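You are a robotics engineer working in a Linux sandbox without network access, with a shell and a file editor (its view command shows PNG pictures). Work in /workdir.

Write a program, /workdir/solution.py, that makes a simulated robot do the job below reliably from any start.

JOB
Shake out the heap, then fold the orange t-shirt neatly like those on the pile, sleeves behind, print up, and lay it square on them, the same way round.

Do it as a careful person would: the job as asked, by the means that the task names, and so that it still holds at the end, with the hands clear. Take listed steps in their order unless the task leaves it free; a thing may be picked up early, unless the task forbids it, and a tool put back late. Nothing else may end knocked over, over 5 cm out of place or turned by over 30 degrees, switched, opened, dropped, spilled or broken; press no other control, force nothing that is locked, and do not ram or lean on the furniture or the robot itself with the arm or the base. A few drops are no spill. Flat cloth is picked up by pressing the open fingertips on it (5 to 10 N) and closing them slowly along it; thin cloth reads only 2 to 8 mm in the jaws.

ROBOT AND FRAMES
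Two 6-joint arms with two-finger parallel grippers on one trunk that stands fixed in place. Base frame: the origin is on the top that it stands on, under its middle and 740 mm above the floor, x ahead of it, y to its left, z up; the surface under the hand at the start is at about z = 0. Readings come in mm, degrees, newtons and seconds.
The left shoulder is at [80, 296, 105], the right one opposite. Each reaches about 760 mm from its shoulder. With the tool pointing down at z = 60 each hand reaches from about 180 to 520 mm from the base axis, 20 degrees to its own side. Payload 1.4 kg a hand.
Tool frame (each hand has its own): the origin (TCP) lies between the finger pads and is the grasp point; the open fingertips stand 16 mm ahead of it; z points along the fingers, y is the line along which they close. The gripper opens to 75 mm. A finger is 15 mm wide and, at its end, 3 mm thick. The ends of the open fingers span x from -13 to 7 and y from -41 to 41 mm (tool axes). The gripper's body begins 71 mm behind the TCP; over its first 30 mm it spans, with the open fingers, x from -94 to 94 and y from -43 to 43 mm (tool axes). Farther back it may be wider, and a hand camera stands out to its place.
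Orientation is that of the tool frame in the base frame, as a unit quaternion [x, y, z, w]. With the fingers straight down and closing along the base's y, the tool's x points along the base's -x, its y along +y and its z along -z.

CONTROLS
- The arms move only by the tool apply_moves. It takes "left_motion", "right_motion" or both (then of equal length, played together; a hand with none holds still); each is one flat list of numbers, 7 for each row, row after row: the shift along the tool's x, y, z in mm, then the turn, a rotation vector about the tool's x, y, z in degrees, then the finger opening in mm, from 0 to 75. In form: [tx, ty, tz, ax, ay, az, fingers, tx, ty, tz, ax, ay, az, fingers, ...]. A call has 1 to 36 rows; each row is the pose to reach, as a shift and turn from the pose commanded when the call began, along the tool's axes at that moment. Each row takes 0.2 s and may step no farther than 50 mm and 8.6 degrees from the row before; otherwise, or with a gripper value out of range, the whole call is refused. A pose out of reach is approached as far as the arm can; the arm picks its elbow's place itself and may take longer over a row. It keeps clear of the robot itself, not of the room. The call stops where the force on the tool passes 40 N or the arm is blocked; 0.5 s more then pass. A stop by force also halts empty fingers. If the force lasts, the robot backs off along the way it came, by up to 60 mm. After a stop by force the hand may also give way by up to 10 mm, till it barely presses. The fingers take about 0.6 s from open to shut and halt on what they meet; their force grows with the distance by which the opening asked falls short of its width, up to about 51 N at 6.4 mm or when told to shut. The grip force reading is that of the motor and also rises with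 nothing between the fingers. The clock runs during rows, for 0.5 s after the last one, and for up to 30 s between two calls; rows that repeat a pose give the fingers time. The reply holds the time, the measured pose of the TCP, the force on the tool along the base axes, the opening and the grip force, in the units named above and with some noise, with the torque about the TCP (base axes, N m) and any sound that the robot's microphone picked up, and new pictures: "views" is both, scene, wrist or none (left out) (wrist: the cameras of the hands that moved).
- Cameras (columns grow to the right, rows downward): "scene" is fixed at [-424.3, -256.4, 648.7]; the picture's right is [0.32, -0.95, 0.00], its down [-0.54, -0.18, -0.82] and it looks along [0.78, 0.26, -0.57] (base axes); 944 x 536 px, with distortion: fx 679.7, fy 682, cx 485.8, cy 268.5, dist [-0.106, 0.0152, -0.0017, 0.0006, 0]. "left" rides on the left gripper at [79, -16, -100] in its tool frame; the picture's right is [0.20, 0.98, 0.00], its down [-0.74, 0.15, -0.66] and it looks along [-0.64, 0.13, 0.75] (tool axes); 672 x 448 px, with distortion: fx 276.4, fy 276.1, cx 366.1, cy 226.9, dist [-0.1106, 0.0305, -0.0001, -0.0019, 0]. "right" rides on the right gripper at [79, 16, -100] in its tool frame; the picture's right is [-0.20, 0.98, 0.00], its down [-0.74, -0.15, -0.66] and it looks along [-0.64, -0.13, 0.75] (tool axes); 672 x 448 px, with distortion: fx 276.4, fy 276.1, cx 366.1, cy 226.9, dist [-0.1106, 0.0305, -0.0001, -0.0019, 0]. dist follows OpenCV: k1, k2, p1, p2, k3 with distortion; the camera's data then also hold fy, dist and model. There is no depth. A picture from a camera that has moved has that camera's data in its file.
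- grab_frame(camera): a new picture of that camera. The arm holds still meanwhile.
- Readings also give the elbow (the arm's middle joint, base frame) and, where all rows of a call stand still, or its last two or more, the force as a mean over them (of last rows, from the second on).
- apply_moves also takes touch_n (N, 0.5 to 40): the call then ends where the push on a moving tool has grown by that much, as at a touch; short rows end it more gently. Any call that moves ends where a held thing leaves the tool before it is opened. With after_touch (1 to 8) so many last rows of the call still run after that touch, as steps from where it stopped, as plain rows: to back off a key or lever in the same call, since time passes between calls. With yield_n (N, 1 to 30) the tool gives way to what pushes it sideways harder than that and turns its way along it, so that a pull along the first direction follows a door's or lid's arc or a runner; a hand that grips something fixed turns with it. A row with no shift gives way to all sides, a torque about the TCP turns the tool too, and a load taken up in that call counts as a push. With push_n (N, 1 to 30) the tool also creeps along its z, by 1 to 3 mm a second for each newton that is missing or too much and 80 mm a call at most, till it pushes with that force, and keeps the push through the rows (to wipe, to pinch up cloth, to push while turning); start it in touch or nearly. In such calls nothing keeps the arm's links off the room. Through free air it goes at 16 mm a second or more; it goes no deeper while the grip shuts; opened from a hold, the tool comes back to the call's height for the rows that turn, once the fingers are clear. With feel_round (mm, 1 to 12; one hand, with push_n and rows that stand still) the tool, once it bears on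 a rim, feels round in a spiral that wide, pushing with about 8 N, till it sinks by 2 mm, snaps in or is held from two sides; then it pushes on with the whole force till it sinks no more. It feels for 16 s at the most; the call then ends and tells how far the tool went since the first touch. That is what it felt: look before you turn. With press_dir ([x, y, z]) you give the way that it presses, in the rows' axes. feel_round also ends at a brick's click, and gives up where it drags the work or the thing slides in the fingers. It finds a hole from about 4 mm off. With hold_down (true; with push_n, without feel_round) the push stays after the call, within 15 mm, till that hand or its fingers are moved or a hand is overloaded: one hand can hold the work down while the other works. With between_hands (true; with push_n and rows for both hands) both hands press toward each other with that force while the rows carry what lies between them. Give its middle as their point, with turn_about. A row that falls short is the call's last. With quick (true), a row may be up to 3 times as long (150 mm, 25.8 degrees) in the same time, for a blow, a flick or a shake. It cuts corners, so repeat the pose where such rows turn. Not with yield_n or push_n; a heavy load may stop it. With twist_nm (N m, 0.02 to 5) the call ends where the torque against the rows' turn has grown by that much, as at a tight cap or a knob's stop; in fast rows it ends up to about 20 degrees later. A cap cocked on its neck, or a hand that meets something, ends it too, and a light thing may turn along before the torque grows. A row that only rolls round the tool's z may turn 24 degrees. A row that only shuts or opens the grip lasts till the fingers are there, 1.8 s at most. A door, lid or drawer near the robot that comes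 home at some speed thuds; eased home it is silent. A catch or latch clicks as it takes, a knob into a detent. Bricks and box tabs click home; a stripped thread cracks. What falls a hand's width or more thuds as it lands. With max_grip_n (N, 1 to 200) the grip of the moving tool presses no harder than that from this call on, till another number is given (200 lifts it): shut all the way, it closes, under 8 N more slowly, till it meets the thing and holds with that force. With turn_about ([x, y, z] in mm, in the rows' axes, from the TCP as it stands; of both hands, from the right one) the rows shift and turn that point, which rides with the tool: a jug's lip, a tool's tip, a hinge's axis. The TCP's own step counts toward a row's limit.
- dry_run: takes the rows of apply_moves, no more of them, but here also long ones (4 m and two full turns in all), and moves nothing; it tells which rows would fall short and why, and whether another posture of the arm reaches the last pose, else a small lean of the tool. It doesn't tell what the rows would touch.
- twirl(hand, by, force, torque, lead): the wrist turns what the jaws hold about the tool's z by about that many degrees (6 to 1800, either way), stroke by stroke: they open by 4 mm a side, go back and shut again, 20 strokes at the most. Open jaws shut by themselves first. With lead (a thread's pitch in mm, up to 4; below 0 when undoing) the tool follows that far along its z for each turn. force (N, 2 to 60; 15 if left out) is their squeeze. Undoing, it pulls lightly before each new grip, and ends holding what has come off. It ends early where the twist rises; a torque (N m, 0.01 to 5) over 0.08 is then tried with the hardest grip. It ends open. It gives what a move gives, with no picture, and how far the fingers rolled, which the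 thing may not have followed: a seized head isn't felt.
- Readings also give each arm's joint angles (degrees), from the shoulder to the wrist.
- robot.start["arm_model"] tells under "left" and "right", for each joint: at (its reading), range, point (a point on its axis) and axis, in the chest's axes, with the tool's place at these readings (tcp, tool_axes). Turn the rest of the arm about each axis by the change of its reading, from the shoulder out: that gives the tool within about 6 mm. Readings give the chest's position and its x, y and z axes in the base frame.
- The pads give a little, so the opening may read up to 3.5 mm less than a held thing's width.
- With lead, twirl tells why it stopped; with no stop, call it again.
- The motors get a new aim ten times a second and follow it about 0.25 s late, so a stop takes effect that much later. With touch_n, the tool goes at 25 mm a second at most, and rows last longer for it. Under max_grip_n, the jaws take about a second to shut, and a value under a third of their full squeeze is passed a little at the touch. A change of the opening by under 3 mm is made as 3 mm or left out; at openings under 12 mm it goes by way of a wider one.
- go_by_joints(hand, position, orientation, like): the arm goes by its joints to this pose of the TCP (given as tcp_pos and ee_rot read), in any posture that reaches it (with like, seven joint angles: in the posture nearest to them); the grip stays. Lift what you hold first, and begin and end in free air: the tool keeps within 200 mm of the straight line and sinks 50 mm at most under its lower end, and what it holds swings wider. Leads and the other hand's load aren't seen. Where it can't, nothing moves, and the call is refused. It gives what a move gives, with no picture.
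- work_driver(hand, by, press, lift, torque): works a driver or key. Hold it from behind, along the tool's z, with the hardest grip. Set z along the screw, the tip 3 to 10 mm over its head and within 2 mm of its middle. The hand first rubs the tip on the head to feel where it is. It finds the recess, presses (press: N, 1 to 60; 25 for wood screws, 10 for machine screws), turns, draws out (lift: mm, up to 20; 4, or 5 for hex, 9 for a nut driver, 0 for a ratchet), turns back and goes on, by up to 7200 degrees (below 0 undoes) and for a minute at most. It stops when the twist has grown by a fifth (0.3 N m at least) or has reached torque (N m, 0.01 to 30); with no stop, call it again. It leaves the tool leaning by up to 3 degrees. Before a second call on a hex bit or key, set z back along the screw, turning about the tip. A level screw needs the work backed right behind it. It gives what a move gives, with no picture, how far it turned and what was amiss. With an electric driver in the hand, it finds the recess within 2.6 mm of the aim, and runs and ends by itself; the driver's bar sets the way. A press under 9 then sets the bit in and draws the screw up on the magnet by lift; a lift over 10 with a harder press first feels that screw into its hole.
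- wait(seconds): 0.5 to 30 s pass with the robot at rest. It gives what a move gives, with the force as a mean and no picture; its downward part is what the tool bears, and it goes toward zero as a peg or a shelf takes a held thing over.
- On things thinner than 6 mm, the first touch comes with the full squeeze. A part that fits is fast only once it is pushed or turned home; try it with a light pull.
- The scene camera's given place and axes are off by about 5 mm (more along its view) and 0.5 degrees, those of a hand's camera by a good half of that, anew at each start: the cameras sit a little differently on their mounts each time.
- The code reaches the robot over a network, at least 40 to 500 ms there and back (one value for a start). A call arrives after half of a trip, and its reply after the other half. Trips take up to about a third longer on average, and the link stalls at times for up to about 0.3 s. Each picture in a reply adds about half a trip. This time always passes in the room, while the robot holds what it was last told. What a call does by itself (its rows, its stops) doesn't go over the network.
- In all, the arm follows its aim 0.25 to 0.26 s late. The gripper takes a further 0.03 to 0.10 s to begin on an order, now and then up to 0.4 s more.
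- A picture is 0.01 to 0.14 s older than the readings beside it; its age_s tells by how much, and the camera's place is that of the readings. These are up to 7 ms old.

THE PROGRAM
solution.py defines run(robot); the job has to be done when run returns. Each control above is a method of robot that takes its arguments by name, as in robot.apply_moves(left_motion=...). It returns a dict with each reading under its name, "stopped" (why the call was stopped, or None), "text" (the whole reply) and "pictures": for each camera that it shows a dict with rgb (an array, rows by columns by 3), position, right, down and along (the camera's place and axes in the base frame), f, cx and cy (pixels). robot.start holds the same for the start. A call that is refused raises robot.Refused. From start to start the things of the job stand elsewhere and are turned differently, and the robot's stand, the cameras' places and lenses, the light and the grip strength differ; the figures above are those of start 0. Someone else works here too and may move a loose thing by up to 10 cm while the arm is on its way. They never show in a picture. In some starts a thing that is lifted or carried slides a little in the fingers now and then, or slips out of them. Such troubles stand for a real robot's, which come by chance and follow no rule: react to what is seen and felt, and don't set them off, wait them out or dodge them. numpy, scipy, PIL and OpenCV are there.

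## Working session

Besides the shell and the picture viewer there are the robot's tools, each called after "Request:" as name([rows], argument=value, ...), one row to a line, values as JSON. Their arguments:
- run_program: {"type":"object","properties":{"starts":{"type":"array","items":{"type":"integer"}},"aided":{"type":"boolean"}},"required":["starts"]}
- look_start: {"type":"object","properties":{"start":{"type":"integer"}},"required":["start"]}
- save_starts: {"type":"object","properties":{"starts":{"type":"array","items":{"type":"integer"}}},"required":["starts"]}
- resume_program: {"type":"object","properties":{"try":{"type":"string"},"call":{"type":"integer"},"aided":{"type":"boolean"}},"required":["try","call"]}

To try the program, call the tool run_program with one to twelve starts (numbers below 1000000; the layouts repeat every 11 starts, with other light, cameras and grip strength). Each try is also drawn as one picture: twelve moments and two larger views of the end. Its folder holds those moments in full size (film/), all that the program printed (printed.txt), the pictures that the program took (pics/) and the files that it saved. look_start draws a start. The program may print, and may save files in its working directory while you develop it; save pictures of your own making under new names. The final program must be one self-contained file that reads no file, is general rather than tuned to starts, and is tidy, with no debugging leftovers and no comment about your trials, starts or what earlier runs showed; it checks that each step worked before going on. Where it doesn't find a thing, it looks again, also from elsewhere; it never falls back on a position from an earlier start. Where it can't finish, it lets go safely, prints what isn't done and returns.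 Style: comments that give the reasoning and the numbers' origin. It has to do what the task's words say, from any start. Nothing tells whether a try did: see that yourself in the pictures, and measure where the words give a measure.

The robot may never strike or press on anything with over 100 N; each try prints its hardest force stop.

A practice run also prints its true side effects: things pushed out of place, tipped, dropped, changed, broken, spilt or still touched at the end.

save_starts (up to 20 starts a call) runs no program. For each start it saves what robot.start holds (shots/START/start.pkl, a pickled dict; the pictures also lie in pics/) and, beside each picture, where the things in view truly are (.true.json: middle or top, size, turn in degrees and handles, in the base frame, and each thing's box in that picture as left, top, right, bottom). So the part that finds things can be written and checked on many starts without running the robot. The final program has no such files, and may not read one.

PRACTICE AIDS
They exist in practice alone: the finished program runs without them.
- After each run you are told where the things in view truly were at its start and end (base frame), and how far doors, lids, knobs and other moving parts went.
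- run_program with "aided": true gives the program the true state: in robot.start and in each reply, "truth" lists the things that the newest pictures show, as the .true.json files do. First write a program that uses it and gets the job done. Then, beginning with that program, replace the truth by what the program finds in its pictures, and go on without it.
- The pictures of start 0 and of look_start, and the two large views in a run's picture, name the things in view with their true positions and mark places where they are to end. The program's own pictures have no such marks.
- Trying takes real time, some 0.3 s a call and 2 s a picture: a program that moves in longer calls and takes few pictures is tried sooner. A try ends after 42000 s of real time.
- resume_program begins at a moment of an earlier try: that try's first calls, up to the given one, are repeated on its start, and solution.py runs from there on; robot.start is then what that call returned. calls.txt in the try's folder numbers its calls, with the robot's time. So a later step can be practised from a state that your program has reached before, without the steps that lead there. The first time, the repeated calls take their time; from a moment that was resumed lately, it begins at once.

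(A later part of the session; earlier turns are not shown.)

```bash
cd /workdir; ls; wc -l src/*.py dev/e9.py dev/harness.py; cat src/a_motion.py
```

```text
__pycache__
dev
pics
runs
shots
solution.py
src
start0
tmp
  307 src/a_motion.py
  211 src/b_vision.py
  128 src/c_look.py
  213 src/d_hands.py
  162 src/e_spread.py
  147 dev/e9.py
   62 dev/harness.py
 1230 total
import itertools

import cv2
import numpy as np
from scipy import ndimage
from scipy.spatial.transform import Rotation

HANDS = ("left", "right")
OTHER = {"left": "right", "right": "left"}
SIDE = {"left": 1.0, "right": -1.0}          # sign of the arm's y
JOINTS = [0, 1, 3, 4, 5, 6]                  # the third of the seven readings is a dummy
TIP = np.array([-3.0, 0.0, 16.0])            # middle of the fingertips' ends, tool frame
OPEN = 75.0
ROW_MM, ROW_DEG = 48.0, 8.3                  # just inside a row's limits of 50 mm and 8.6 degrees


class Trouble(Exception):
    """A step did not work; the message says what was seen or felt."""


# ---------------------------------------------------------------- geometry

def unit(v):
    v = np.asarray(v, float)
    return v / (np.linalg.norm(v, axis=-1, keepdims=True) + 1e-12)


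def heading(v):
    return float(np.degrees(np.arctan2(v[1], v[0])))


def direction(degrees):
    return np.array([np.cos(np.radians(degrees)), np.sin(np.radians(degrees))])


def wrap(degrees):
    return (degrees + 180.0) % 360.0 - 180.0


def turn(rotvec_degrees):
    return Rotation.from_rotvec(np.radians(rotvec_degrees)).as_matrix()


def turn_between(a, b):
    """Rotation vector (degrees, in a's axes) that takes orientation a to b."""
    return np.degrees(Rotation.from_matrix(a.T @ b).as_rotvec())


def tool(yaw, lean=0.0):
    """Fingers down, closing square to the heading `yaw` and leaning to point that way."""
    return turn([0, 0, yaw]) @ turn([0, 180.0 - lean, 0])


def xyz(xy, z):
    return np.array([xy[0], xy[1], z], float)


# ---------------------------------------------------------------- one arm

class Room:
    """The bounds of the free space over the table, and the robot's fixed parts as balls."""

    def __init__(self):
        self.far, self.left, self.right = 435.0, 440.0, -420.0      # cautious, until measured
        mast = [[0, 0, 30, 55], [0, 0, 90, 40], [-25, 0, 170, 30], [-50, 0, 250, 30]]
        # Shoulders and foot plates, with the 30 mm that the robot itself keeps from them.
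        bases = [[60, side * y, z, r] for side in (1, -1) for y, z, r in ((300, 97, 78), (228, 0, 72), (372, 0, 72))]
        self.fixed = np.array(mast + bases, float)
        self.caution = 0.0              # more clearance, for a move that is tried again


class Arm:
    """Kinematics of one arm, both as the motors read it and as it truly stands."""

    # Balls that cover the hand, tool frame: x, y, z, radius (from the gripper's stated spans).
    HAND = np.array([[-45, 0, -160, 38], [-45, 0, -115, 40], [-70, 32, -72, 24], [-70, -32, -72, 24],
                     [-15, 25, -62, 26], [-15, -25, -62, 26], [30, 0, -110, 16], [85, 0, -105, 16],
                     [-3, 22, -14, 20], [-3, -22, -14, 20]], float)

    def __init__(self, name, start, room):
        model, chest = start["arm_model"][name], np.array(start["chest position"])
        self.name, self.room = name, room
        self.zero = np.array(model["at"])[JOINTS]
        self.limits = np.array(model["range"])[JOINTS] + [2.0, -2.0]
        axes = unit(np.array(model["axis"])[JOINTS])
        self.cross = np.cross(np.eye(3), axes[:, None])
        self.axes, self.points = axes, np.array(model["point"])[JOINTS] + chest
        self.base = self.points[0, :2]
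        self.tcp = np.array(model["tcp"]) + chest
        self.axes0 = Rotation.from_matrix(np.array(model["tool_axes"]).T).as_matrix()
        _, shoulder, elbow, wrist, motor, _ = self.points
        ahead = axes[4] * np.sign((motor - wrist) @ axes[4])
        hump = 55 * unit(np.cross(wrist - elbow, axes[2]))     # the forearm starts off the elbow's axis
        balls = [(1, shoulder + f * (elbow - shoulder), 40) for f in (0.25, 0.5, 0.75, 1.0)]
        balls += [(2, elbow + f * (wrist - elbow) + (1 - f) * hump, 40) for f in (0, 0.25, 0.5, 0.75, 1)]
        balls += [(3, motor + 25 * ahead, 42)]
        balls += [(5, self.tcp + self.axes0 @ b[:3], b[3]) for b in self.HAND]
        self.link, self.centres, self.radii = (np.array(v) for v in zip(*balls))
        # What the calibration finds: joint offsets, a shift, and how the camera sits on its mount.
        self.offset, self.shift = np.zeros(6), np.zeros(3)
        self.mount_turn, self.mount_shift = np.zeros(3), np.zeros(3)
        lens = start["pictures"][name]
        place, axes_now = np.array(start[name + "_tcp_pos"]), Rotation.from_quat(start[name + "_ee_rot"]).as_matrix()
        self.lens_at = axes_now.T @ (lens["position"] - place)
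        self.lens_axes = axes_now.T @ np.stack([lens["right"], lens["down"], lens["along"]], 1)
        self.q, self.grip = self.zero.copy(), OPEN         # as commanded
        self.commanded = (place, axes_now)

    def links(self, q):
        """Each link's turn and shift away from the start posture, for rows of joint readings."""
        angle = np.radians(np.atleast_2d(q) - self.zero)[..., None, None]
        own = np.eye(3) + np.sin(angle) * self.cross + (1 - np.cos(angle)) * (self.cross @ self.cross)
        slip = self.points - (own @ self.points[..., None])[..., 0]
        turns, shifts = [own[:, 0]], [slip[:, 0]]
        for i in range(1, 6):
            shifts.append(shifts[-1] + (turns[-1] @ slip[:, i, :, None])[..., 0])
            turns.append(turns[-1] @ own[:, i])
        return np.stack(turns, 1), np.stack(shifts, 1)

    def read_pose(self, q, shift=0.0):
        """TCP, tool axes and the balls' centres, where the robot believes them to be."""
        turns, shifts = self.links(q)
        shifts = shifts + shift
        balls = (turns[:, self.link] @ self.centres[..., None])[..., 0] + shifts[:, self.link]
        return turns[:, 5] @ self.tcp + shifts[:, 5], turns[:, 5] @ self.axes0, balls

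    def true_pose(self, q):
        return self.read_pose(q + self.offset, self.shift)

    def tip(self, q=None):
        tcp, axes, _ = self.true_pose(self.q if q is None else q)
        return tcp[0] + axes[0] @ TIP

    def orientation(self, q=None):
        return self.true_pose(self.q if q is None else q)[1][0]

    def lens(self, tcp, axes):
        return tcp + axes @ (self.lens_at + self.mount_shift), axes @ turn(self.mount_turn) @ self.lens_axes

    def balls(self, q=None):
        return np.c_[self.true_pose(self.q if q is None else q)[2][0], self.radii]

    def crowding(self, q, balls, read, others):
        """By how many mm (or degrees) each clearance is missed.

        The room meets the true `balls`; the robot guards itself by those it has `read`, and `others`."""
        room, r, n = self.room, self.radii, len(balls)
        hand, hand_r = read[:, -len(self.HAND):], self.HAND[:, 3]
        # The elbow swings out behind the table, where a wall may have ledges: it gets 45 mm to the sides.
        gaps = [room.far - 12 - r - balls[..., 0], room.left - 45 - r - balls[..., 1],
                balls[..., 1] - r - 45 - room.right, (balls[..., 2] - r - 4)[:, :-2],
                2 * (q - self.limits[:, 0]), 2 * (self.limits[:, 1] - q)]
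        # The margins are those at which dry_run stops objecting, plus a few millimetres.
        for mine, mine_r, theirs, their_r, margin in (
                (read[:, 4:], r[4:], others, r, 31),
                (hand, hand_r, room.fixed[None, :, :3], room.fixed[:, 3], 14),
                (hand, hand_r, read[:, :4], r[:4], 22)):
            apart = np.linalg.norm(mine[:, :, None] - theirs[:, None], axis=-1)
            gaps.append((apart - mine_r[:, None] - their_r - margin - room.caution).min(2).reshape(n, -1))
        return np.maximum(-np.hstack(gaps), 0)


def reach(tip, axes, firm=(0.6, 0.2, 0.4), exact=3.0):
    """Task: the fingertips at `tip`. The orientation gives way, most easily about the closing line."""
    def task(tcp, now):
        return np.hstack([exact * (tcp + now @ TIP - tip), turn_between(axes, now) * firm])
    return task


# ---------------------------------------------------------------- both arms

class Mover:
    """Plans paths in joint space and plays them as rows."""

    def __init__(self, robot):
        self.robot, self.reply, self.room = robot, robot.start, Room()
        self.arms = {h: Arm(h, robot.start, self.room) for h in HANDS}
        self.adrift = set(HANDS)
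        self.anchor()

    def joints(self, h):
        return np.array(self.reply[h + "_joint angles"])[JOINTS]

    def take_reading(self, h):
        self.arms[h].q = self.joints(h)
        self.arms[h].commanded = (np.array(self.reply[h + "_tcp_pos"]), Rotation.from_quat(self.reply[h + "_ee_rot"]).as_matrix())

    def anchor(self):
        """Rows count from the commanded pose, which can't be read: where it is in doubt, command the present one."""
        for h in sorted(self.adrift):
            self.take_reading(h)
            try:
                self.reply = self.robot.go_by_joints(hand=h, position=list(self.reply[h + "_tcp_pos"]),
                                                     orientation=list(self.reply[h + "_ee_rot"]),
                                                     like=list(self.reply[h + "_joint angles"]))
                self.adrift.remove(h)
            except self.robot.Refused:
                pass            # the measured pose is then the best guess, good to some millimetres

    def solve(self, tasks, near, steps=40):
        """Postures near `near` that best meet each hand's task(tcp, axes) = 0 and keep their clearances.

        A hand without a task stays as it is. Returns the postures and the cost that remains."""
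        hands, n = list(tasks), 6 * len(tasks)
        probe = np.vstack([np.zeros(n), 0.02 * np.eye(n)])
        still = {h: self.arms[h].read_pose(near[h])[2] for h in HANDS if h not in tasks}
        q, best, damping = np.concatenate([near[h] for h in hands]), None, 0.02
        for _ in range(steps):
            tried = dict(zip(hands, np.split(q + probe, len(hands), 1)))
            poses = {h: self.arms[h].true_pose(tried[h]) for h in hands}
            read = {**still, **{h: self.arms[h].read_pose(tried[h])[2] for h in hands}}
            miss = np.hstack([tasks[h](*poses[h][:2]) for h in hands]
                             + [3 * self.arms[h].crowding(tried[h], poses[h][2], read[h], read[OTHER[h]]) for h in hands])
            cost = miss[0] @ miss[0]
            if best is None or cost < best[1]:
                settled = best is not None and best[1] - cost < 1e-3 * cost + 0.01
                best, damping = (q, cost, miss), damping / 3
                if settled:
                    break
            else:
                damping = 6 * damping + 0.05
            slope = (best[2][1:] - best[2][0]) / 0.02
            step = np.linalg.solve(slope @ slope.T + damping * np.eye(n), -slope @ best[2][0])
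            q = best[0] + step * min(1.0, 25.0 / (np.abs(step).max() + 1e-9))
        return {**near, **dict(zip(hands, np.split(best[0], len(hands))))}, best[1]

    def postures(self, aims, near):
        """Postures for {hand: (tip, axes)}."""
        return self.solve({h: reach(*aim) for h, aim in aims.items()}, near)[0]

    def stretch_of(self, h, a, b):
        """The share of one row's limit that the step between two postures takes."""
        tcp, axes, _ = self.arms[h].read_pose(np.array([a, b]))
        return max(np.linalg.norm(tcp[1] - tcp[0]) / ROW_MM, np.linalg.norm(turn_between(*axes)) / ROW_DEG)

    def leg(self, a, b, hands, straight, pace, rows):
        """Postures, one a row, from a to b; the fingertips go straight, or as the joints take them."""
        def blend(f):
            return {h: a[h] + f * (b[h] - a[h]) for h in HANDS}

        quarters = [blend(f) for f in np.linspace(0, 1, 5)]
        length = max(sum(self.stretch_of(h, u[h], v[h]) for u, v in zip(quarters, quarters[1:])) for h in hands)
        n = max(rows, int(np.ceil(1.05 * length / pace)))
        path = [a]
        for k in range(1, n):
            f, guide, tasks = k / n, blend(k / n), {}
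            for h in hands:
                arm = self.arms[h]
                tip = (1 - f) * arm.tip(a[h]) + f * arm.tip(b[h]) if straight else arm.tip(guide[h])
                tasks[h] = reach(tip, arm.orientation(guide[h]), (0.5, 0.5, 0.5), 3.0 if straight else 0.3)
            path.append(self.solve(tasks, {h: path[-1][h] + (b[h] - a[h]) / n for h in HANDS}, 8)[0])
        return path[1:] + [b]

    def move(self, *steps, pace=1.0, **options):
        """Plays steps in one go. A step holds for each moving hand (tip, axes) or a joint posture.

        It may also hold "grip" (one opening, or one a hand), "rows" (at least so many) and "pace"
        (share of the greatest speed). Returns None, or why the robot stopped short."""
        hands = [h for h in HANDS if any(h in s or h in np.atleast_1d(s.get("hold", ())) for s in steps)]
        q = {h: self.arms[h].q for h in HANDS}
        grip = {h: self.arms[h].grip for h in HANDS}
        limit = 3.0 if options.get("quick") else 1.0
        rows = []
        for step in steps:
            aims = {h: step[h] for h in hands if isinstance(step.get(h), tuple)}
            given = {h: np.asarray(step[h], float) for h in hands if h in step and h not in aims}
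            goal = self.postures(aims, {**q, **given}) if aims else {**q, **given}
            path = self.leg(q, goal, hands, step.get("straight", not given), limit * step.get("pace", pace),
                            step.get("rows", 1))
            want = step.get("grip", {})
            want = {**grip, **(want if isinstance(want, dict) else dict.fromkeys(hands, want))}
            for k, there in enumerate(path, 1):
                parts = next(n for n in itertools.count(1) if all(
                    self.stretch_of(h, *pair) < limit for h in hands
                    for pair in itertools.pairwise(np.linspace(q[h], there[h], n + 1))))
                for part in range(1, parts + 1):
                    f = (k - 1 + part / parts) / len(path)
                    rows.append({h: (q[h] + part / parts * (there[h] - q[h]), grip[h] + f * (want[h] - grip[h]))
                                 for h in hands})
                q = there
            grip = want
        for first in range(0, len(rows), 36):
            why = self.play(rows[first:first + 36], options)
            if why:
                return why
        return None

    def play(self, rows, options):
        motions, poses = {}, {}
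        for h in rows[0]:
            place, axes = self.arms[h].commanded
            poses[h] = self.arms[h].read_pose(np.array([row[h][0] for row in rows]))
            table = np.c_[(poses[h][0] - place) @ axes, turn_between(axes, poses[h][1]), [row[h][1] for row in rows]]
            motions[h + "_motion"] = table.ravel().tolist()
        self.reply = self.robot.apply_moves(**motions, **options)
        why = self.reply["stopped"] or ("out of reach" if "out of reach" in self.reply["text"] else None)
        for h in rows[0]:
            arm = self.arms[h]
            arm.q, arm.grip = rows[-1][h]
            arm.commanded = (poses[h][0][-1], poses[h][1][-1])
            if why:
                # The command was cut off near where the hand stands; the next anchor makes that exact.
                self.take_reading(h)
                self.adrift.add(h)
                if arm.grip > 0 or self.reply[h + "_opening"] > 15:
                    arm.grip = float(np.clip(self.reply[h + "_opening"], 0, OPEN))
        return why
```

```bash
cd /workdir; cat src/b_vision.py src/c_look.py
```

```text
# ---------------------------------------------------------------- pictures

class Picture:
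    """A picture with its lens and the camera's best known place."""

    def __init__(self, data, hand=None, q=None):
        self.rgb, self.hand, self.q = data["rgb"], hand, q
        self.matrix = np.array([[data["f"], 0, data["cx"]], [0, data.get("fy", data["f"]), data["cy"]], [0, 0, 1.0]])
        self.dist = np.array(data.get("dist", np.zeros(5)), float)
        self.place = np.array(data["position"], float)
        self.axes = np.stack([data["right"], data["down"], data["along"]], 1).astype(float)
        self.free, self.wood = None, None

    def project(self, points):
        d = (np.asarray(points, float) - self.place) @ self.axes
        x, y = (d[..., i] / np.maximum(d[..., 2], 1.0) for i in (0, 1))
        k1, k2, p1, p2, k3 = self.dist
        r2 = x * x + y * y
        k = 1 + r2 * (k1 + r2 * (k2 + r2 * k3))
        uv = np.stack([x * k + 2 * p1 * x * y + p2 * (r2 + 2 * x * x), y * k + p1 * (r2 + 2 * y * y) + 2 * p2 * x * y], -1)
        uv = uv * self.matrix.diagonal()[:2] + self.matrix[:2, 2]
        return np.where(((d[..., 2] > 1) & (r2 < 3.5))[..., None], uv, -1000.0).astype(np.float32)

    def sample(self, image, points, outside=0):
        uv = self.project(points)
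        return cv2.remap(image, uv[..., 0], uv[..., 1], cv2.INTER_LINEAR, borderValue=(outside,) * 4)

    def logs(self):
        return np.log(cv2.GaussianBlur(self.rgb.astype(np.float32), (0, 0), 0.7) + 4)


class Grid:
    """A map of part of the table: rows run against x and columns against y."""

    def __init__(self, x, y, cell):
        self.cell, self.corner = cell, np.array([x[1], y[1]], float)
        self.xy = np.stack(np.meshgrid(np.arange(x[1], x[0], -cell), np.arange(y[1], y[0], -cell), indexing="ij"), -1)

    def at(self, z):
        return np.dstack([self.xy, np.full(self.xy.shape[:2], float(z))])

    def to_xy(self, row_col):
        return self.corner - self.cell * np.asarray(row_col, float)

    def to_cell(self, xy):
        return (self.corner - np.asarray(xy, float)) / self.cell

    def read(self, image, xy):
        cells = self.to_cell(xy)
        return ndimage.map_coordinates(np.asarray(image, np.float32), [cells[..., 0], cells[..., 1]], order=1, mode="nearest")


def blur(image, sigma, weight=None):
    if weight is None:
        return cv2.GaussianBlur(np.asarray(image, np.float32), (0, 0), sigma)
    return blur(image * weight, sigma) / (blur(weight, sigma) + 1e-4)


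def disc(radius):
    return cv2.getStructuringElement(cv2.MORPH_ELLIPSE, (2 * int(radius) + 1,) * 2)


def morph(mask, operation, radius):
    return cv2.morphologyEx(mask.astype(np.uint8), operation, disc(radius)) > 0


def chroma(logs):
    """log(R/G) and log(G/B): shade drops out, and a colour cast only shifts them."""
    return logs[..., :2] - logs[..., 1:]


# The open gripper as the left hand's camera sees it, in focal lengths from the picture's centre.
# The right camera sees its mirror image.
OWN_GRIPPER = np.array([[-0.28, -0.21], [-0.88, 0.27], [-0.70, 0.58], [-0.52, 0.85], [0.52, 0.85], [0.77, 0.54],
                        [0.50, 0.11], [0.28, -0.11], [0.22, 0.41], [0.05, 0.41], [0.0, 0.48], [-0.42, 0.47]])


def unhidden(picture, balls):
    """Which pixels are not covered by the camera's own gripper or by the given balls."""
    free = np.ones(picture.rgb.shape[:2], np.uint8)
    if picture.hand:
        outline = OWN_GRIPPER * [SIDE[picture.hand], 1] * picture.matrix[0, 0] + picture.matrix[:2, 2]
        cv2.fillPoly(free, [outline.astype(np.int32)], 0)
        free = cv2.erode(free, disc(8))
    for ball in balls:
        sight = unit(ball[:3] - picture.place)
        across = unit(np.cross(sight, [0.3, 0.2, 1.0]))
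        ring = np.array([direction(a) for a in range(0, 360, 30)]) @ [across, np.cross(sight, across)]
        uv = picture.project(ball[:3] + 1.1 * ball[3] * ring)
        if (uv[:, 0] > -999).sum() > 2:
            cv2.fillConvexPoly(free, cv2.convexHull(uv[uv[:, 0] > -999].astype(np.int32)), 0)
    free[:2], free[-2:], free[:, :2], free[:, -2:] = 0, 0, 0, 0
    return cv2.erode(free, disc(4))


def wood_colour(pictures):
    """The chroma of the bare table in one camera's pictures: the commonest one where the table should be."""
    points = Grid((100, 420), (-420, 420), 5.0).at(0)
    colours = np.vstack([p.sample(chroma(p.logs()), points)[(p.sample(p.free, points) > 0) & (p.sample(p.rgb[..., 0], points) < 250)]
                         for p in pictures])
    counts, a, b = np.histogram2d(*colours.T, bins=75, range=[[-0.4, 1.1]] * 2)
    i, j = np.unravel_index(blur(counts, 1.2).argmax(), counts.shape)
    return np.array([a[i], b[j]], np.float32) + 0.01


def bare_wood(picture, grid):
    """Log brightness of the table from above, and where bare wood is seen."""
    points = grid.at(0)
    logs = picture.sample(picture.logs(), points)
    off = np.abs(blur(chroma(logs), 1.5) - picture.wood)
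    bare = (picture.sample(picture.free, points) > 0) & (off[..., 0] < 0.08) & (off[..., 1] < 0.11)
    return logs.mean(-1), bare & (logs[..., 0] < np.log(252))


# ---------------------------------------------------------------- calibration

def grain(picture, grid):
    """The wood's grain and marks from above, evened out in contrast so that shadows drop out."""
    shade, bare = bare_wood(picture, grid)
    steep = picture.place[2] / np.linalg.norm(grid.at(0) - picture.place, axis=-1) > 0.42
    bare = morph(morph(bare & steep, cv2.MORPH_CLOSE, 1), cv2.MORPH_ERODE, 2).astype(np.float32)
    detail = blur(shade, 1.0, bare) - blur(shade, 3.5, bare)
    return bare * detail / np.sqrt(blur(detail ** 2, 8, bare) + 1e-5), cv2.blur(bare, (49, 49))


def match_grain(first, second, grid, search, tolerance):
    """Pairs of table points that show the same patch of grain in two pictures."""
    (a, a_share), (b, b_share), half = first, second, 24
    b = cv2.copyMakeBorder(b, *[search] * 4, cv2.BORDER_CONSTANT)
    pairs = []
    for i in range(half, a.shape[0] - half, half):
        for j in range(half, a.shape[1] - half, half):
            if a_share[i, j] < 0.7 or b_share[i, j] < 0.6:
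                continue
            fit = cv2.matchTemplate(b[i - half:i + half + 1 + 2 * search, j - half:j + half + 1 + 2 * search],
                                    a[i - half:i + half + 1, j - half:j + half + 1], cv2.TM_CCORR_NORMED)
            _, top, _, (x, y) = cv2.minMaxLoc(fit)
            if top > 0.4 and 0 < x < 2 * search and 0 < y < 2 * search:
                dy, dx = ((q - p) / (2 * (2 * top - p - q) + 1e-9)
                          for p, q in ((fit[y - 1, x], fit[y + 1, x]), (fit[y, x - 1], fit[y, x + 1])))
                pairs.append(grid.to_xy([[i, j], [i + y + dy - search, j + x + dx - search]]))
    if len(pairs) < 6:
        return np.zeros((0, 2, 2))
    pairs = np.array(pairs)
    _, agree = cv2.estimateAffine2D(pairs[:, 0].copy(), pairs[:, 1].copy(), ransacReprojThreshold=tolerance)
    return pairs[agree.ravel() > 0] if agree is not None and agree.sum() >= 6 else pairs[:0]


def camera_slopes(arm, q):
    """How a hand camera's turn (degrees) and place (mm) follow the arm's 15 unknown errors."""
    turns, shifts = arm.links(np.array([q, arm.zero]))
    axes = (turns @ arm.axes[..., None])[..., 0]
    points = (turns @ arm.points[..., None])[..., 0] + shifts
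    tcp, tool_axes, _ = arm.read_pose(np.array([q, arm.zero]))
    # The errors are taken about the start posture, where the TCP is right to a few millimetres.
    home = np.radians(np.cross(axes[1], tcp[1] - points[1])).T
    swing = np.radians(np.cross(axes[0], arm.lens(tcp[0], tool_axes[0])[0] - points[0])).T
    none = np.zeros((3, 3))
    return np.block([[axes[0].T, none, tool_axes[0], none], [swing - home, np.eye(3), none, tool_axes[0]]]), home


def calibrate(pictures, arms):
    """Finds the arms' and cameras' errors that make all pictures agree about the table's grain.

    The hands stand 2 to 6 degrees from their readings, which is centimetres on the table. Nearly
    all of it acts as fixed offsets of the wrist's joints. Returns the number of matched patches."""
    n, grid = len(pictures), Grid((-50, 450), (-640, 640), 1.5)
    spread = np.r_[0.4, 0.4, 0.5, 2.0, 2.0, 2.5, [2.5] * 3, [0.3] * 3, [2.2] * 3]
    slopes, own = np.zeros((n, 6, 2, 15)), np.tile([0.5] * 3 + [6.0] * 3, (n, 1))      # scene camera, as stated
    for i, p in enumerate(pictures):
        if p.hand:
            slopes[i, :, HANDS.index(p.hand)] = camera_slopes(arms[p.hand], p.q)[0]
            own[i] = [0.25] * 3 + [1.0] * 3            # play in the joints, different in each picture
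    slopes, prior = slopes.reshape(6 * n, 30), np.tile(spread, 2) ** 2
    stiffness = np.linalg.inv(slopes * prior @ slopes.T + np.diag(own.ravel() ** 2))
    places, axes = np.array([p.place for p in pictures]), np.array([p.axes for p in pictures])
    errors, count = np.zeros((n, 6)), 0

    def on_table(errors, which, rays):
        origin, ray = (places + errors[:, 3:])[which], ((turn(errors[:, :3]) @ axes)[which] @ rays[..., None])[..., 0]
        return origin[:, :2] - ray[:, :2] * (origin[:, 2] / ray[:, 2])[:, None]

    for search, scale in ((30, 6.0), (8, 1.5)):          # coarse, then fine: cells to search, mm to tolerate
        grains = [grain(p, grid) for p in pictures]
        found = [(i, j, match_grain(grains[i], grains[j], grid, search, 2 * scale)) for i in range(n) for j in range(i)]
        which = np.concatenate([np.tile([i, j], (len(m), 1)) for i, j, m in found])
        spots, count = np.concatenate([m for _, _, m in found]), len(which)
        if count == 0:
            break
        sight = np.dstack([spots, np.zeros((count, 2))]) - np.array([p.place for p in pictures])[which]
        rays = (sight[:, :, None] @ np.array([p.axes for p in pictures])[which])[:, :, 0]
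        for _ in range(8):
            hits = [on_table(errors, which[:, s], rays[:, s]) for s in (0, 1)]
            miss, slope = hits[0] - hits[1], np.zeros((count, 2, n, 6))
            for k, nudge in enumerate(0.01 * np.eye(6)):
                for s, sign in ((0, 100), (1, -100)):
                    slope[np.arange(count), :, which[:, s], k] = sign * (on_table(errors + nudge, which[:, s], rays[:, s]) - hits[s])
            # Neighbouring patches overlap and err together, so each counts as if good to 3 mm only.
            weight = np.repeat(1 / (1 + (miss ** 2).sum(1) / scale ** 2) / 9, 2)
            slope = slope.reshape(2 * count, 6 * n)
            errors -= np.linalg.solve(slope.T * weight @ slope + stiffness,
                                      slope.T @ (weight * miss.ravel()) + stiffness @ errors.ravel()).reshape(n, 6)
        for p, place, frame, error in zip(pictures, places, axes, errors):
            p.place, p.axes = place + error[3:], turn(error[:3]) @ frame
    for h, found in zip(HANDS, (prior * (slopes.T @ stiffness @ errors.ravel())).reshape(2, 15)):
        arm = arms[h]
        arm.shift = found[6:9] - camera_slopes(arm, arm.zero)[1] @ found[:6]
        arm.offset, arm.mount_turn, arm.mount_shift = found[:6], found[9:12], found[12:]
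    return count


# ---------------------------------------------------------------- the shirt from above

TABLE = Grid((-40, 470), (-480, 480), 2.0)

# The shirt's top edge from shoulder to shoulder, measured on it lying flat: mm along and across.
YOKE = np.array([[np.interp(abs(b), [0, 30, 50, 58, 115], [-15, -11, 0, -8, -38]), b] for b in range(-105, 106, 7)])


def biggest(mask):
    labels, count = ndimage.label(mask)
    return labels == 1 + np.bincount(labels.ravel())[1:].argmax() if count else mask


def left_of(u):
    """The direction a quarter turn to the left."""
    return np.asarray(u)[..., ::-1] * [-1.0, 1.0]


def redness(picture, points):
    """About 0 on wood and 1 on the orange cloth; NaN where the picture can't tell."""
    logs = picture.sample(picture.logs(), points)
    tint = blur(chroma(logs), 0.7) - picture.wood
    # The cloth exceeds the wood by 0.35 in log(R/G) and 0.22 in log(G/B); clipped red leaves the second.
    score = np.where(logs[..., 0] < np.log(246), tint[..., 0] / 0.35, np.maximum(tint[..., 0] / 0.35, tint[..., 1] / 0.22))
    grey = morph(morph(tint.sum(-1) < -0.22, cv2.MORPH_OPEN, 2), cv2.MORPH_DILATE, 1)        # the robot, or a wall
    return np.where((picture.sample(picture.free, points) > 0) & ~grey, score, np.nan)


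class Sight:
    """The shirt's outline, put together from several pictures, as if it all lay at the height z."""

    def __init__(self, pictures, room, z=3.0, grid=TABLE):
        self.grid, self.pictures, self.z = grid, pictures, z
        x, y = grid.xy[..., 0], grid.xy[..., 1]
        # Raised cloth hides table behind it, so a spot is cloth only if no camera sees wood there.
        score = np.fmin.reduce([redness(p, grid.at(z)) for p in pictures])
        self.known = np.isfinite(score)
        nearest = ndimage.distance_transform_edt(~self.known, return_distances=False, return_indices=True)
        on_table = (x < room.far + 5) & (y < room.left + 15) & (y > room.right - 15)
        cloth = morph((score[tuple(nearest)] > 0.5) & on_table, cv2.MORPH_OPEN, 1)
        self.mask = ndimage.binary_fill_holes(biggest(morph(cloth, cv2.MORPH_CLOSE, 2)))
        self.area = self.mask.sum() * grid.cell ** 2
        if self.area < 4000:
            raise Trouble("the orange shirt is not to be seen on the table")
        self.centre = grid.xy[self.mask].mean(0)
        contour = max(cv2.findContours(self.mask.astype(np.uint8), cv2.RETR_EXTERNAL, cv2.CHAIN_APPROX_NONE)[0], key=len)
        self.outline = grid.to_xy(contour[:, 0, ::-1])
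        self.unseen = 1 - self.known[contour[:, 0, 1], contour[:, 0, 0]].mean()
        self.depth = grid.cell * (ndimage.distance_transform_edt(self.mask) - ndimage.distance_transform_edt(~self.mask))

    def inward(self, point, radius=35.0):
        """The way into the cloth from a point on its outline."""
        near = self.mask & (np.linalg.norm(self.grid.xy - point, axis=-1) < radius)
        return unit(self.grid.xy[near].mean(0) - point) if near.any() else unit(self.centre - point)

    def farthest(self, way):
        return self.outline[(self.outline @ way).argmax()]

    def ends(self):
        """The two points of the outline that lie farthest apart, the one to the left first."""
        some = self.outline[::2]
        i, j = np.unravel_index(np.linalg.norm(some[:, None] - some, axis=-1).argmax(), (len(some),) * 2)
        return (some[i], some[j]) if some[i][1] > some[j][1] else (some[j], some[i])

    def border(self, start, way):
        """Where the cloth ends for good, going from this point in this direction."""
        ray = start + np.arange(0, 400.0)[:, None] * way
        on = np.flatnonzero(self.grid.read(self.depth, ray) > 0)
        if not len(on):
            raise Trouble("the cloth is not where it should be")
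        return ray[on[-1]]

    def misfit(self, points):
        """The mean distance of rows of points from the outline; no point counts for more than 12 mm."""
        return np.minimum(np.abs(self.grid.read(self.depth, points)), 12).mean(-1)

    def yoke(self, toward, shape=YOKE):
        """The middle between the collar's tips, the way that the collar points, and the misfit."""
        best = np.array([*self.farthest(toward), heading(toward)])
        for reach_mm, reach_deg in ((84, 20), (8, 4)):
            poses = best + np.array(list(itertools.product(*[np.linspace(-r, r, n) for r, n in (
                (reach_mm, 29), (reach_mm, 29), (reach_deg, 9))])))
            along = direction(poses[:, 2]).T[:, None]
            misfit = self.misfit(poses[:, None, :2] + shape[:, :1] * along + shape[:, 1:] * left_of(along))
            best = poses[misfit.argmin()]
        return best[:2], direction(best[2]), misfit.min()

    def hem(self, headings=range(0, 360, 2), widths=(235, 305)):
        """The best straight end with two square corners: its middle, outward way, width and misfit."""
        best = (None, None, 0.0, 12.0)
        for u in direction(np.array(headings)).T:
            a, b = self.outline @ u, self.outline @ left_of(u)
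            edge = np.median(a[a > a.max() - 16])
            flanks = b[(a < edge - 25) & (a > edge - 70)]
            if len(flanks) and widths[0] < np.ptp(flanks) < widths[1]:
                low, high = np.median(flanks[flanks < flanks.min() + 16]), np.median(flanks[flanks > flanks.max() - 16])
                shape = [(edge, t) for t in np.linspace(low + 20, high - 20, 14)]
                shape += [(edge - t, side) for t in (22, 36, 50, 64) for side in (low, high)]
                misfit = self.misfit(np.array(shape) @ [u, left_of(u)])
                if misfit < best[3]:
                    best = (edge * u + (low + high) / 2 * left_of(u), u, high - low, misfit)
        return best

    def emblem(self):
        """The middle and the area of the print, which is about three times as bright in blue as the cloth."""
        points, pale = self.grid.at(self.z), []
        for p in self.pictures:
            blue, seen = p.sample(p.logs()[..., 2], points), self.mask & (p.sample(p.free, points) > 0)
            if seen.sum() > 500:
                pale.append(np.where(seen, blue - np.median(blue[seen]) > 0.62, np.nan))
        seen = np.isfinite(pale)
        share = np.nansum(pale, 0) / np.maximum(seen.sum(0), 1)
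        blob = ndimage.binary_fill_holes(biggest(morph((share > 0.4) & (self.depth > 6), cv2.MORPH_OPEN, 2)))
        return (self.grid.xy[blob].mean(0) if blob.any() else None), blob.sum() * self.grid.cell ** 2


def measure_room(pictures, room):
    """Sets the room's bounds where the bare wood ends."""
    grid = Grid((100, 560), (-820, 820), 4.0)
    wood = np.any([morph(bare_wood(p, grid)[1], cv2.MORPH_OPEN, 2) for p in pictures], 0)
    wood = biggest(morph(wood, cv2.MORPH_CLOSE, 2))
    x, y = (np.where(wood, grid.xy[..., i], np.nan) for i in (0, 1))
    columns, rows = wood.sum(0) > 20, wood.sum(1) > 60
    room.far = float(np.percentile(np.nanmax(x[:, columns], 0), 60))
    room.left = float(np.percentile(np.nanmax(y[rows], 1), 70))
    room.right = float(np.percentile(np.nanmin(y[rows], 1), 30))
```

```bash
cd /workdir; cat src/d_hands.py
```

```text
# ---------------------------------------------------------------- handling cloth

# Joint postures; the arms mirror each other, so one list does for both.
SURVEY = np.array([7.0, -20, 97, 83, 46, 102])      # camera 440 mm over the table's middle, looking down
PARKED = np.array([-2.0, -30, 100, 82, 90, 0])      # out of the other arm's way


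class Hands(Mover):
    """Looks at cloth, pinches it, and carries it."""

    def __init__(self, robot):
        super().__init__(robot)
        self.middle = 0.0           # y of the middle of the work place
        self.wood = {}              # the table's colour, by camera

    def picture(self, camera, data=None):
        data = data or self.grab(camera)
        hand = camera if camera in HANDS else None
        p = Picture(data, hand, self.joints(hand) if hand else None)
        if hand:
            tcp, axes, _ = self.arms[hand].true_pose(p.q)
            p.place, p.axes = self.arms[hand].lens(tcp[0], axes[0])
        balls = [self.arms[h].balls(self.joints(h))[:9 if h == hand else None] for h in HANDS]
        p.free, p.wood = unhidden(p, np.vstack(balls + [self.room.fixed[:4]])), self.wood.get(camera)
        return p

    def grab(self, camera):
        reply = self.robot.grab_frame(camera=camera)
        self.reply = {**self.reply, **reply}
        return reply["pictures"][camera]

    def go(self, *steps, **options):
        """A move that is to run to its end. Where the robot won't follow, the rest is planned more cautiously."""
        why = self.move(*steps, **options)
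        for self.room.caution in (8.0, 20.0):
            if why == "out of reach":
                self.anchor()
                why = self.move({key: value for step in steps for key, value in step.items()})
        self.room.caution = 0.0
        if why:
            raise Trouble("a move was cut short: " + why)

    def natural(self, h, xy, z, yaw=None):
        """An easy pose at this place: leaning away from the arm's base the more the higher it is.

        With `yaw` the hand rolls, as far as it can, to close square to that heading."""
        outward = heading(np.asarray(xy) - self.arms[h].base)
        roll = 0.0 if yaw is None else np.clip(outward - yaw, -108, 108)
        return xyz(xy, z), tool(outward, np.interp(z, [80, 380, 540], [0, 50, 85])) @ turn([0, 0, roll])

    def yaw(self, h):
        """The hand's heading, square to its closing line, counted on from the arm's own without a wrap."""
        arm = self.arms[h]
        outward = heading(arm.tip()[:2] - arm.base)
        return outward + wrap(heading(arm.orientation()[:, 1]) - 90 - outward)

    def travel(self, goal, grip):
        """Takes empty hands to these postures: together, or one after the other where that keeps them apart."""
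        def crowding(steps):
            q, worst = {h: self.arms[h].q for h in HANDS}, 0.0
            for step in steps:
                path = {h: np.linspace(q[h], step.get(h, q[h]), 12) for h in HANDS}
                read = {h: self.arms[h].read_pose(path[h])[2] for h in HANDS}
                worst += sum(self.arms[h].crowding(path[h], self.arms[h].true_pose(path[h])[2], read[h], read[OTHER[h]]).max(1).sum()
                             for h in HANDS)
                q = {**q, **step}
            return worst + 20 * len(steps)

        orders = [[goal]] + [[{h: goal[h]}, goal] for h in goal] + [[{OTHER[h]: PARKED}, {h: goal[h]}, goal] for h in goal]
        self.go(*[{**step, "grip": grip} for step in min(orders, key=crowding)])

    def survey(self, z=3.0):
        self.travel(dict.fromkeys(HANDS, SURVEY), OPEN)
        self.robot.wait(seconds=0.5)
        pictures = [self.picture(h) for h in HANDS]
        self.anchor()
        return Sight(pictures, self.room, z)

    def pinch_postures(self, grasps, turning=0.0):
        """The best postures for {hand: (spot, heading along which it closes)}, and their cost.

        Of a hand's two ways round, that one is preferred which leaves room for `turning` afterwards."""
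        choices = []
        for h, (spot, closing) in grasps.items():
            yaw = heading(spot - self.arms[h].base)
            rolls = [roll for roll in wrap(closing + np.array([90, 270]) - yaw) if abs(roll) < 130]
            choices.append([(h, reach(xyz(spot, 0), tool(yaw + roll), (1.5, 0.2, 0.4)),
                             np.array([-SIDE[h] * yaw, 5, 115, 50, 90, np.clip(SIDE[h] * roll, -110, 110)]),
                             0.01 * (yaw + roll + turning + 35 * SIDE[h]) ** 2) for roll in rolls])
        found = []
        for choice in itertools.product(*choices):
            q, cost = self.solve({h: task for h, task, _, _ in choice},
                                 {**dict.fromkeys(HANDS, PARKED), **{h: seed for h, _, seed, _ in choice}})
            found.append((cost + sum(twist for _, _, _, twist in choice), q, cost))
        return min(found, key=lambda f: f[0])[1:]

    def raised(self, h, z, q=None):
        """The hand's pose with its fingertips at another height."""
        arm = self.arms[h]
        return xyz(arm.tip(q), z), arm.orientation(q)

    def shut(self, hands, poses, opening):
        """Closes the jaws in a second, while the hands follow poses(share closed, extra depth)."""
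        # Rows that only shut the grip wait for the fingers, so the push is varied a little from row to row.
        # Cloth that slips along a closing finger is reported as lost, which ends the call: then go on closing.
        for _ in range(4):
            done = 1 - max(self.arms[h].grip for h in hands) / opening
            shares = [share for share in (0.17, 0.34, 0.51, 0.68, 1.0) if share > done + 0.05 or share == 1]
            rows = [{**poses(share, 2.5 * (k % 2)), "grip": opening * (1 - share)} for k, share in enumerate(shares, 1)]
            if not self.move(poses(done, 0), *rows, {**poses(1, 0), "rows": 2}):
                return
        raise Trouble("the fingers could not close on the cloth")

    def pinch(self, grasps, opening=40.0, hover=60.0, turning=0.0, toward=None):
        """Presses the open fingertips on the cloth with 7 N (the arm gives 1 mm a newton) and closes them.

        With `toward`, the finger on that side stays in its place, so that the cloth there isn't drawn."""
        q, cost = self.pinch_postures(grasps, turning)
        if cost > 900:
            raise Trouble("the hands can't get at the cloth there")
        self.travel(self.postures({h: self.raised(h, hover, q[h]) for h in grasps}, q), opening)
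        self.go({**{h: self.raised(h, 14, q[h]) for h in grasps}, "pace": 0.6},
                {**{h: self.raised(h, -4, q[h]) for h in grasps}, "rows": 2})
        level = {h: self.arms[h].tip(self.joints(h))[2] for h in grasps}
        slide = {h: np.zeros(2) if toward is None else direction(closing) * np.sign(direction(closing) @ toward) * opening / 2
                 for h, (_, closing) in grasps.items()}
        self.shut(grasps, lambda share, more: {
            h: (xyz(self.arms[h].tip(q[h])[:2] + share * slide[h], level[h] - 7 - more), self.arms[h].orientation(q[h]))
            for h in grasps}, opening)

    def scoop(self, h, edge, inward, tilt, bite, opening):
        """Takes a folded edge: the lower finger slides under it and the upper one comes down on it."""
        axes = turn(tilt * np.cross(xyz(inward, 0), [0, 0, 1])) @ tool(heading(inward) - 90)
        across = axes[:, 1]             # from the lower finger to the upper one

        def pose(depth, z, gap):
            return xyz(edge + depth * inward, z) + (gap / 2 + 2) * across, axes

        outward = heading(edge - self.arms[h].base)
        near = {OTHER[h]: PARKED, h: np.array([-SIDE[h] * outward, 5, 115, 50, 90, SIDE[h] * wrap(heading(inward) - 90 - outward)])}
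        self.travel(self.postures({h: pose(-14, 70, opening)}, near), opening)
        self.go({h: pose(-14, 12, opening), "pace": 0.6}, {h: pose(-14, -3, opening), "rows": 2})
        level = self.arms[h].tip(self.joints(h))[2] - pose(0, 0, opening)[0][2]
        self.go({h: pose(bite, level - 4, opening), "rows": 4})
        self.shut([h], lambda share, more: {h: pose(bite, level - 3 - more, opening * (1 - share))}, opening)

    def holds(self, h):
        """Empty jaws read 0, and one doubled layer reads 2 mm."""
        return self.reply[h + "_opening"] > 0.7

    def check_hold(self, hands):
        for h in hands:
            if not self.holds(h):
                raise Trouble("the %s hand holds no cloth" % h)

    def release(self, hands, opening=30.0, away=(0, 0), height=70.0):
        tips = {h: self.arms[h].tip() for h in hands}
        self.go({**{h: self.raised(h, tips[h][2] + 7) for h in hands}, "grip": opening, "rows": 3},
                {**{h: (xyz(tips[h][:2] + away, tips[h][2] + height), self.arms[h].orientation()) for h in hands}, "pace": 0.7})

    def shake(self, hands, times=2, drop=100.0):
        top = {h: self.arms[h].q for h in hands}
        low = self.postures({h: self.raised(h, self.arms[h].tip()[2] - drop) for h in hands},
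                            {h: self.arms[h].q for h in HANDS})
        self.go(*[{h: low[h] for h in hands}, top] * times, {**top, "rows": 2}, quick=True)

    def trail(self, h, x=255.0):
        """Lets the shirt hang from one hand, shakes it, and trails it out along the table."""
        side, here, y = SIDE[h], self.arms[h].tip()[:2], self.middle
        self.go({h: self.natural(h, here, 130)}, {h: self.natural(h, (here + [x, y]) / 2, 350)},
                {h: self.natural(h, (x, y - side * 60), 510)})
        self.check_hold([h])
        self.shake([h])
        self.check_hold([h])
        self.go({h: self.natural(h, (x, y - side * 190), 430)}, {h: self.natural(h, (x, y + side * 30), 170)},
                {h: self.natural(h, (x, y + side * 215), 20)})
        self.check_hold([h])
        self.release([h])


class Line:
    """The stretch of cloth between the two hands; they turn with it, so that it isn't twisted."""

    def __init__(self, hands):
        self.hands = hands
        left, right = (hands.arms[h].tip()[:2] for h in HANDS)
        self.centre, self.span = (left + right) / 2, np.linalg.norm(left - right)
        self.heading = 90 + wrap(heading(left - right) - 90)
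        self.skew = {h: hands.yaw(h) - self.heading for h in HANDS}

    def at(self, centre, z, along=90.0, span=None):
        half = (span or self.span) / 2 * direction(along)
        return {h: self.hands.natural(h, np.asarray(centre) + SIDE[h] * half, z, along + self.skew[h]) for h in HANDS}

    def hang(self, x, z, longest):
        """Lifts the line, turns it parallel to the wall, and draws it taut."""
        hands, goal = self.hands, np.array([x, self.hands.middle])
        self.span = min(self.span, longest) - 20
        hands.go({h: hands.raised(h, 45) for h in HANDS},
                 self.at(0.7 * self.centre + 0.3 * goal, 0.55 * z, 0.7 * self.heading + 27), self.at(goal, z))
        hands.check_hold(HANDS)
        hands.move(self.at(goal, z, span=longest), touch_n=4.0)
        self.span = np.linalg.norm(np.subtract(*[hands.arms[h].tip(hands.joints(h)) for h in HANDS])) - 4
        hands.go(self.at(goal, z))
        hands.check_hold(HANDS)

    def lay(self, path, y=0.0):
        """Takes the line through these points (x, z) and lets go."""
        self.hands.go(*[{**self.at((x, self.hands.middle + y), z), "pace": 0.7 if k else 1.0} for k, (x, z) in enumerate(path)])
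        self.hands.check_hold(HANDS)
        self.hands.release(HANDS)
```

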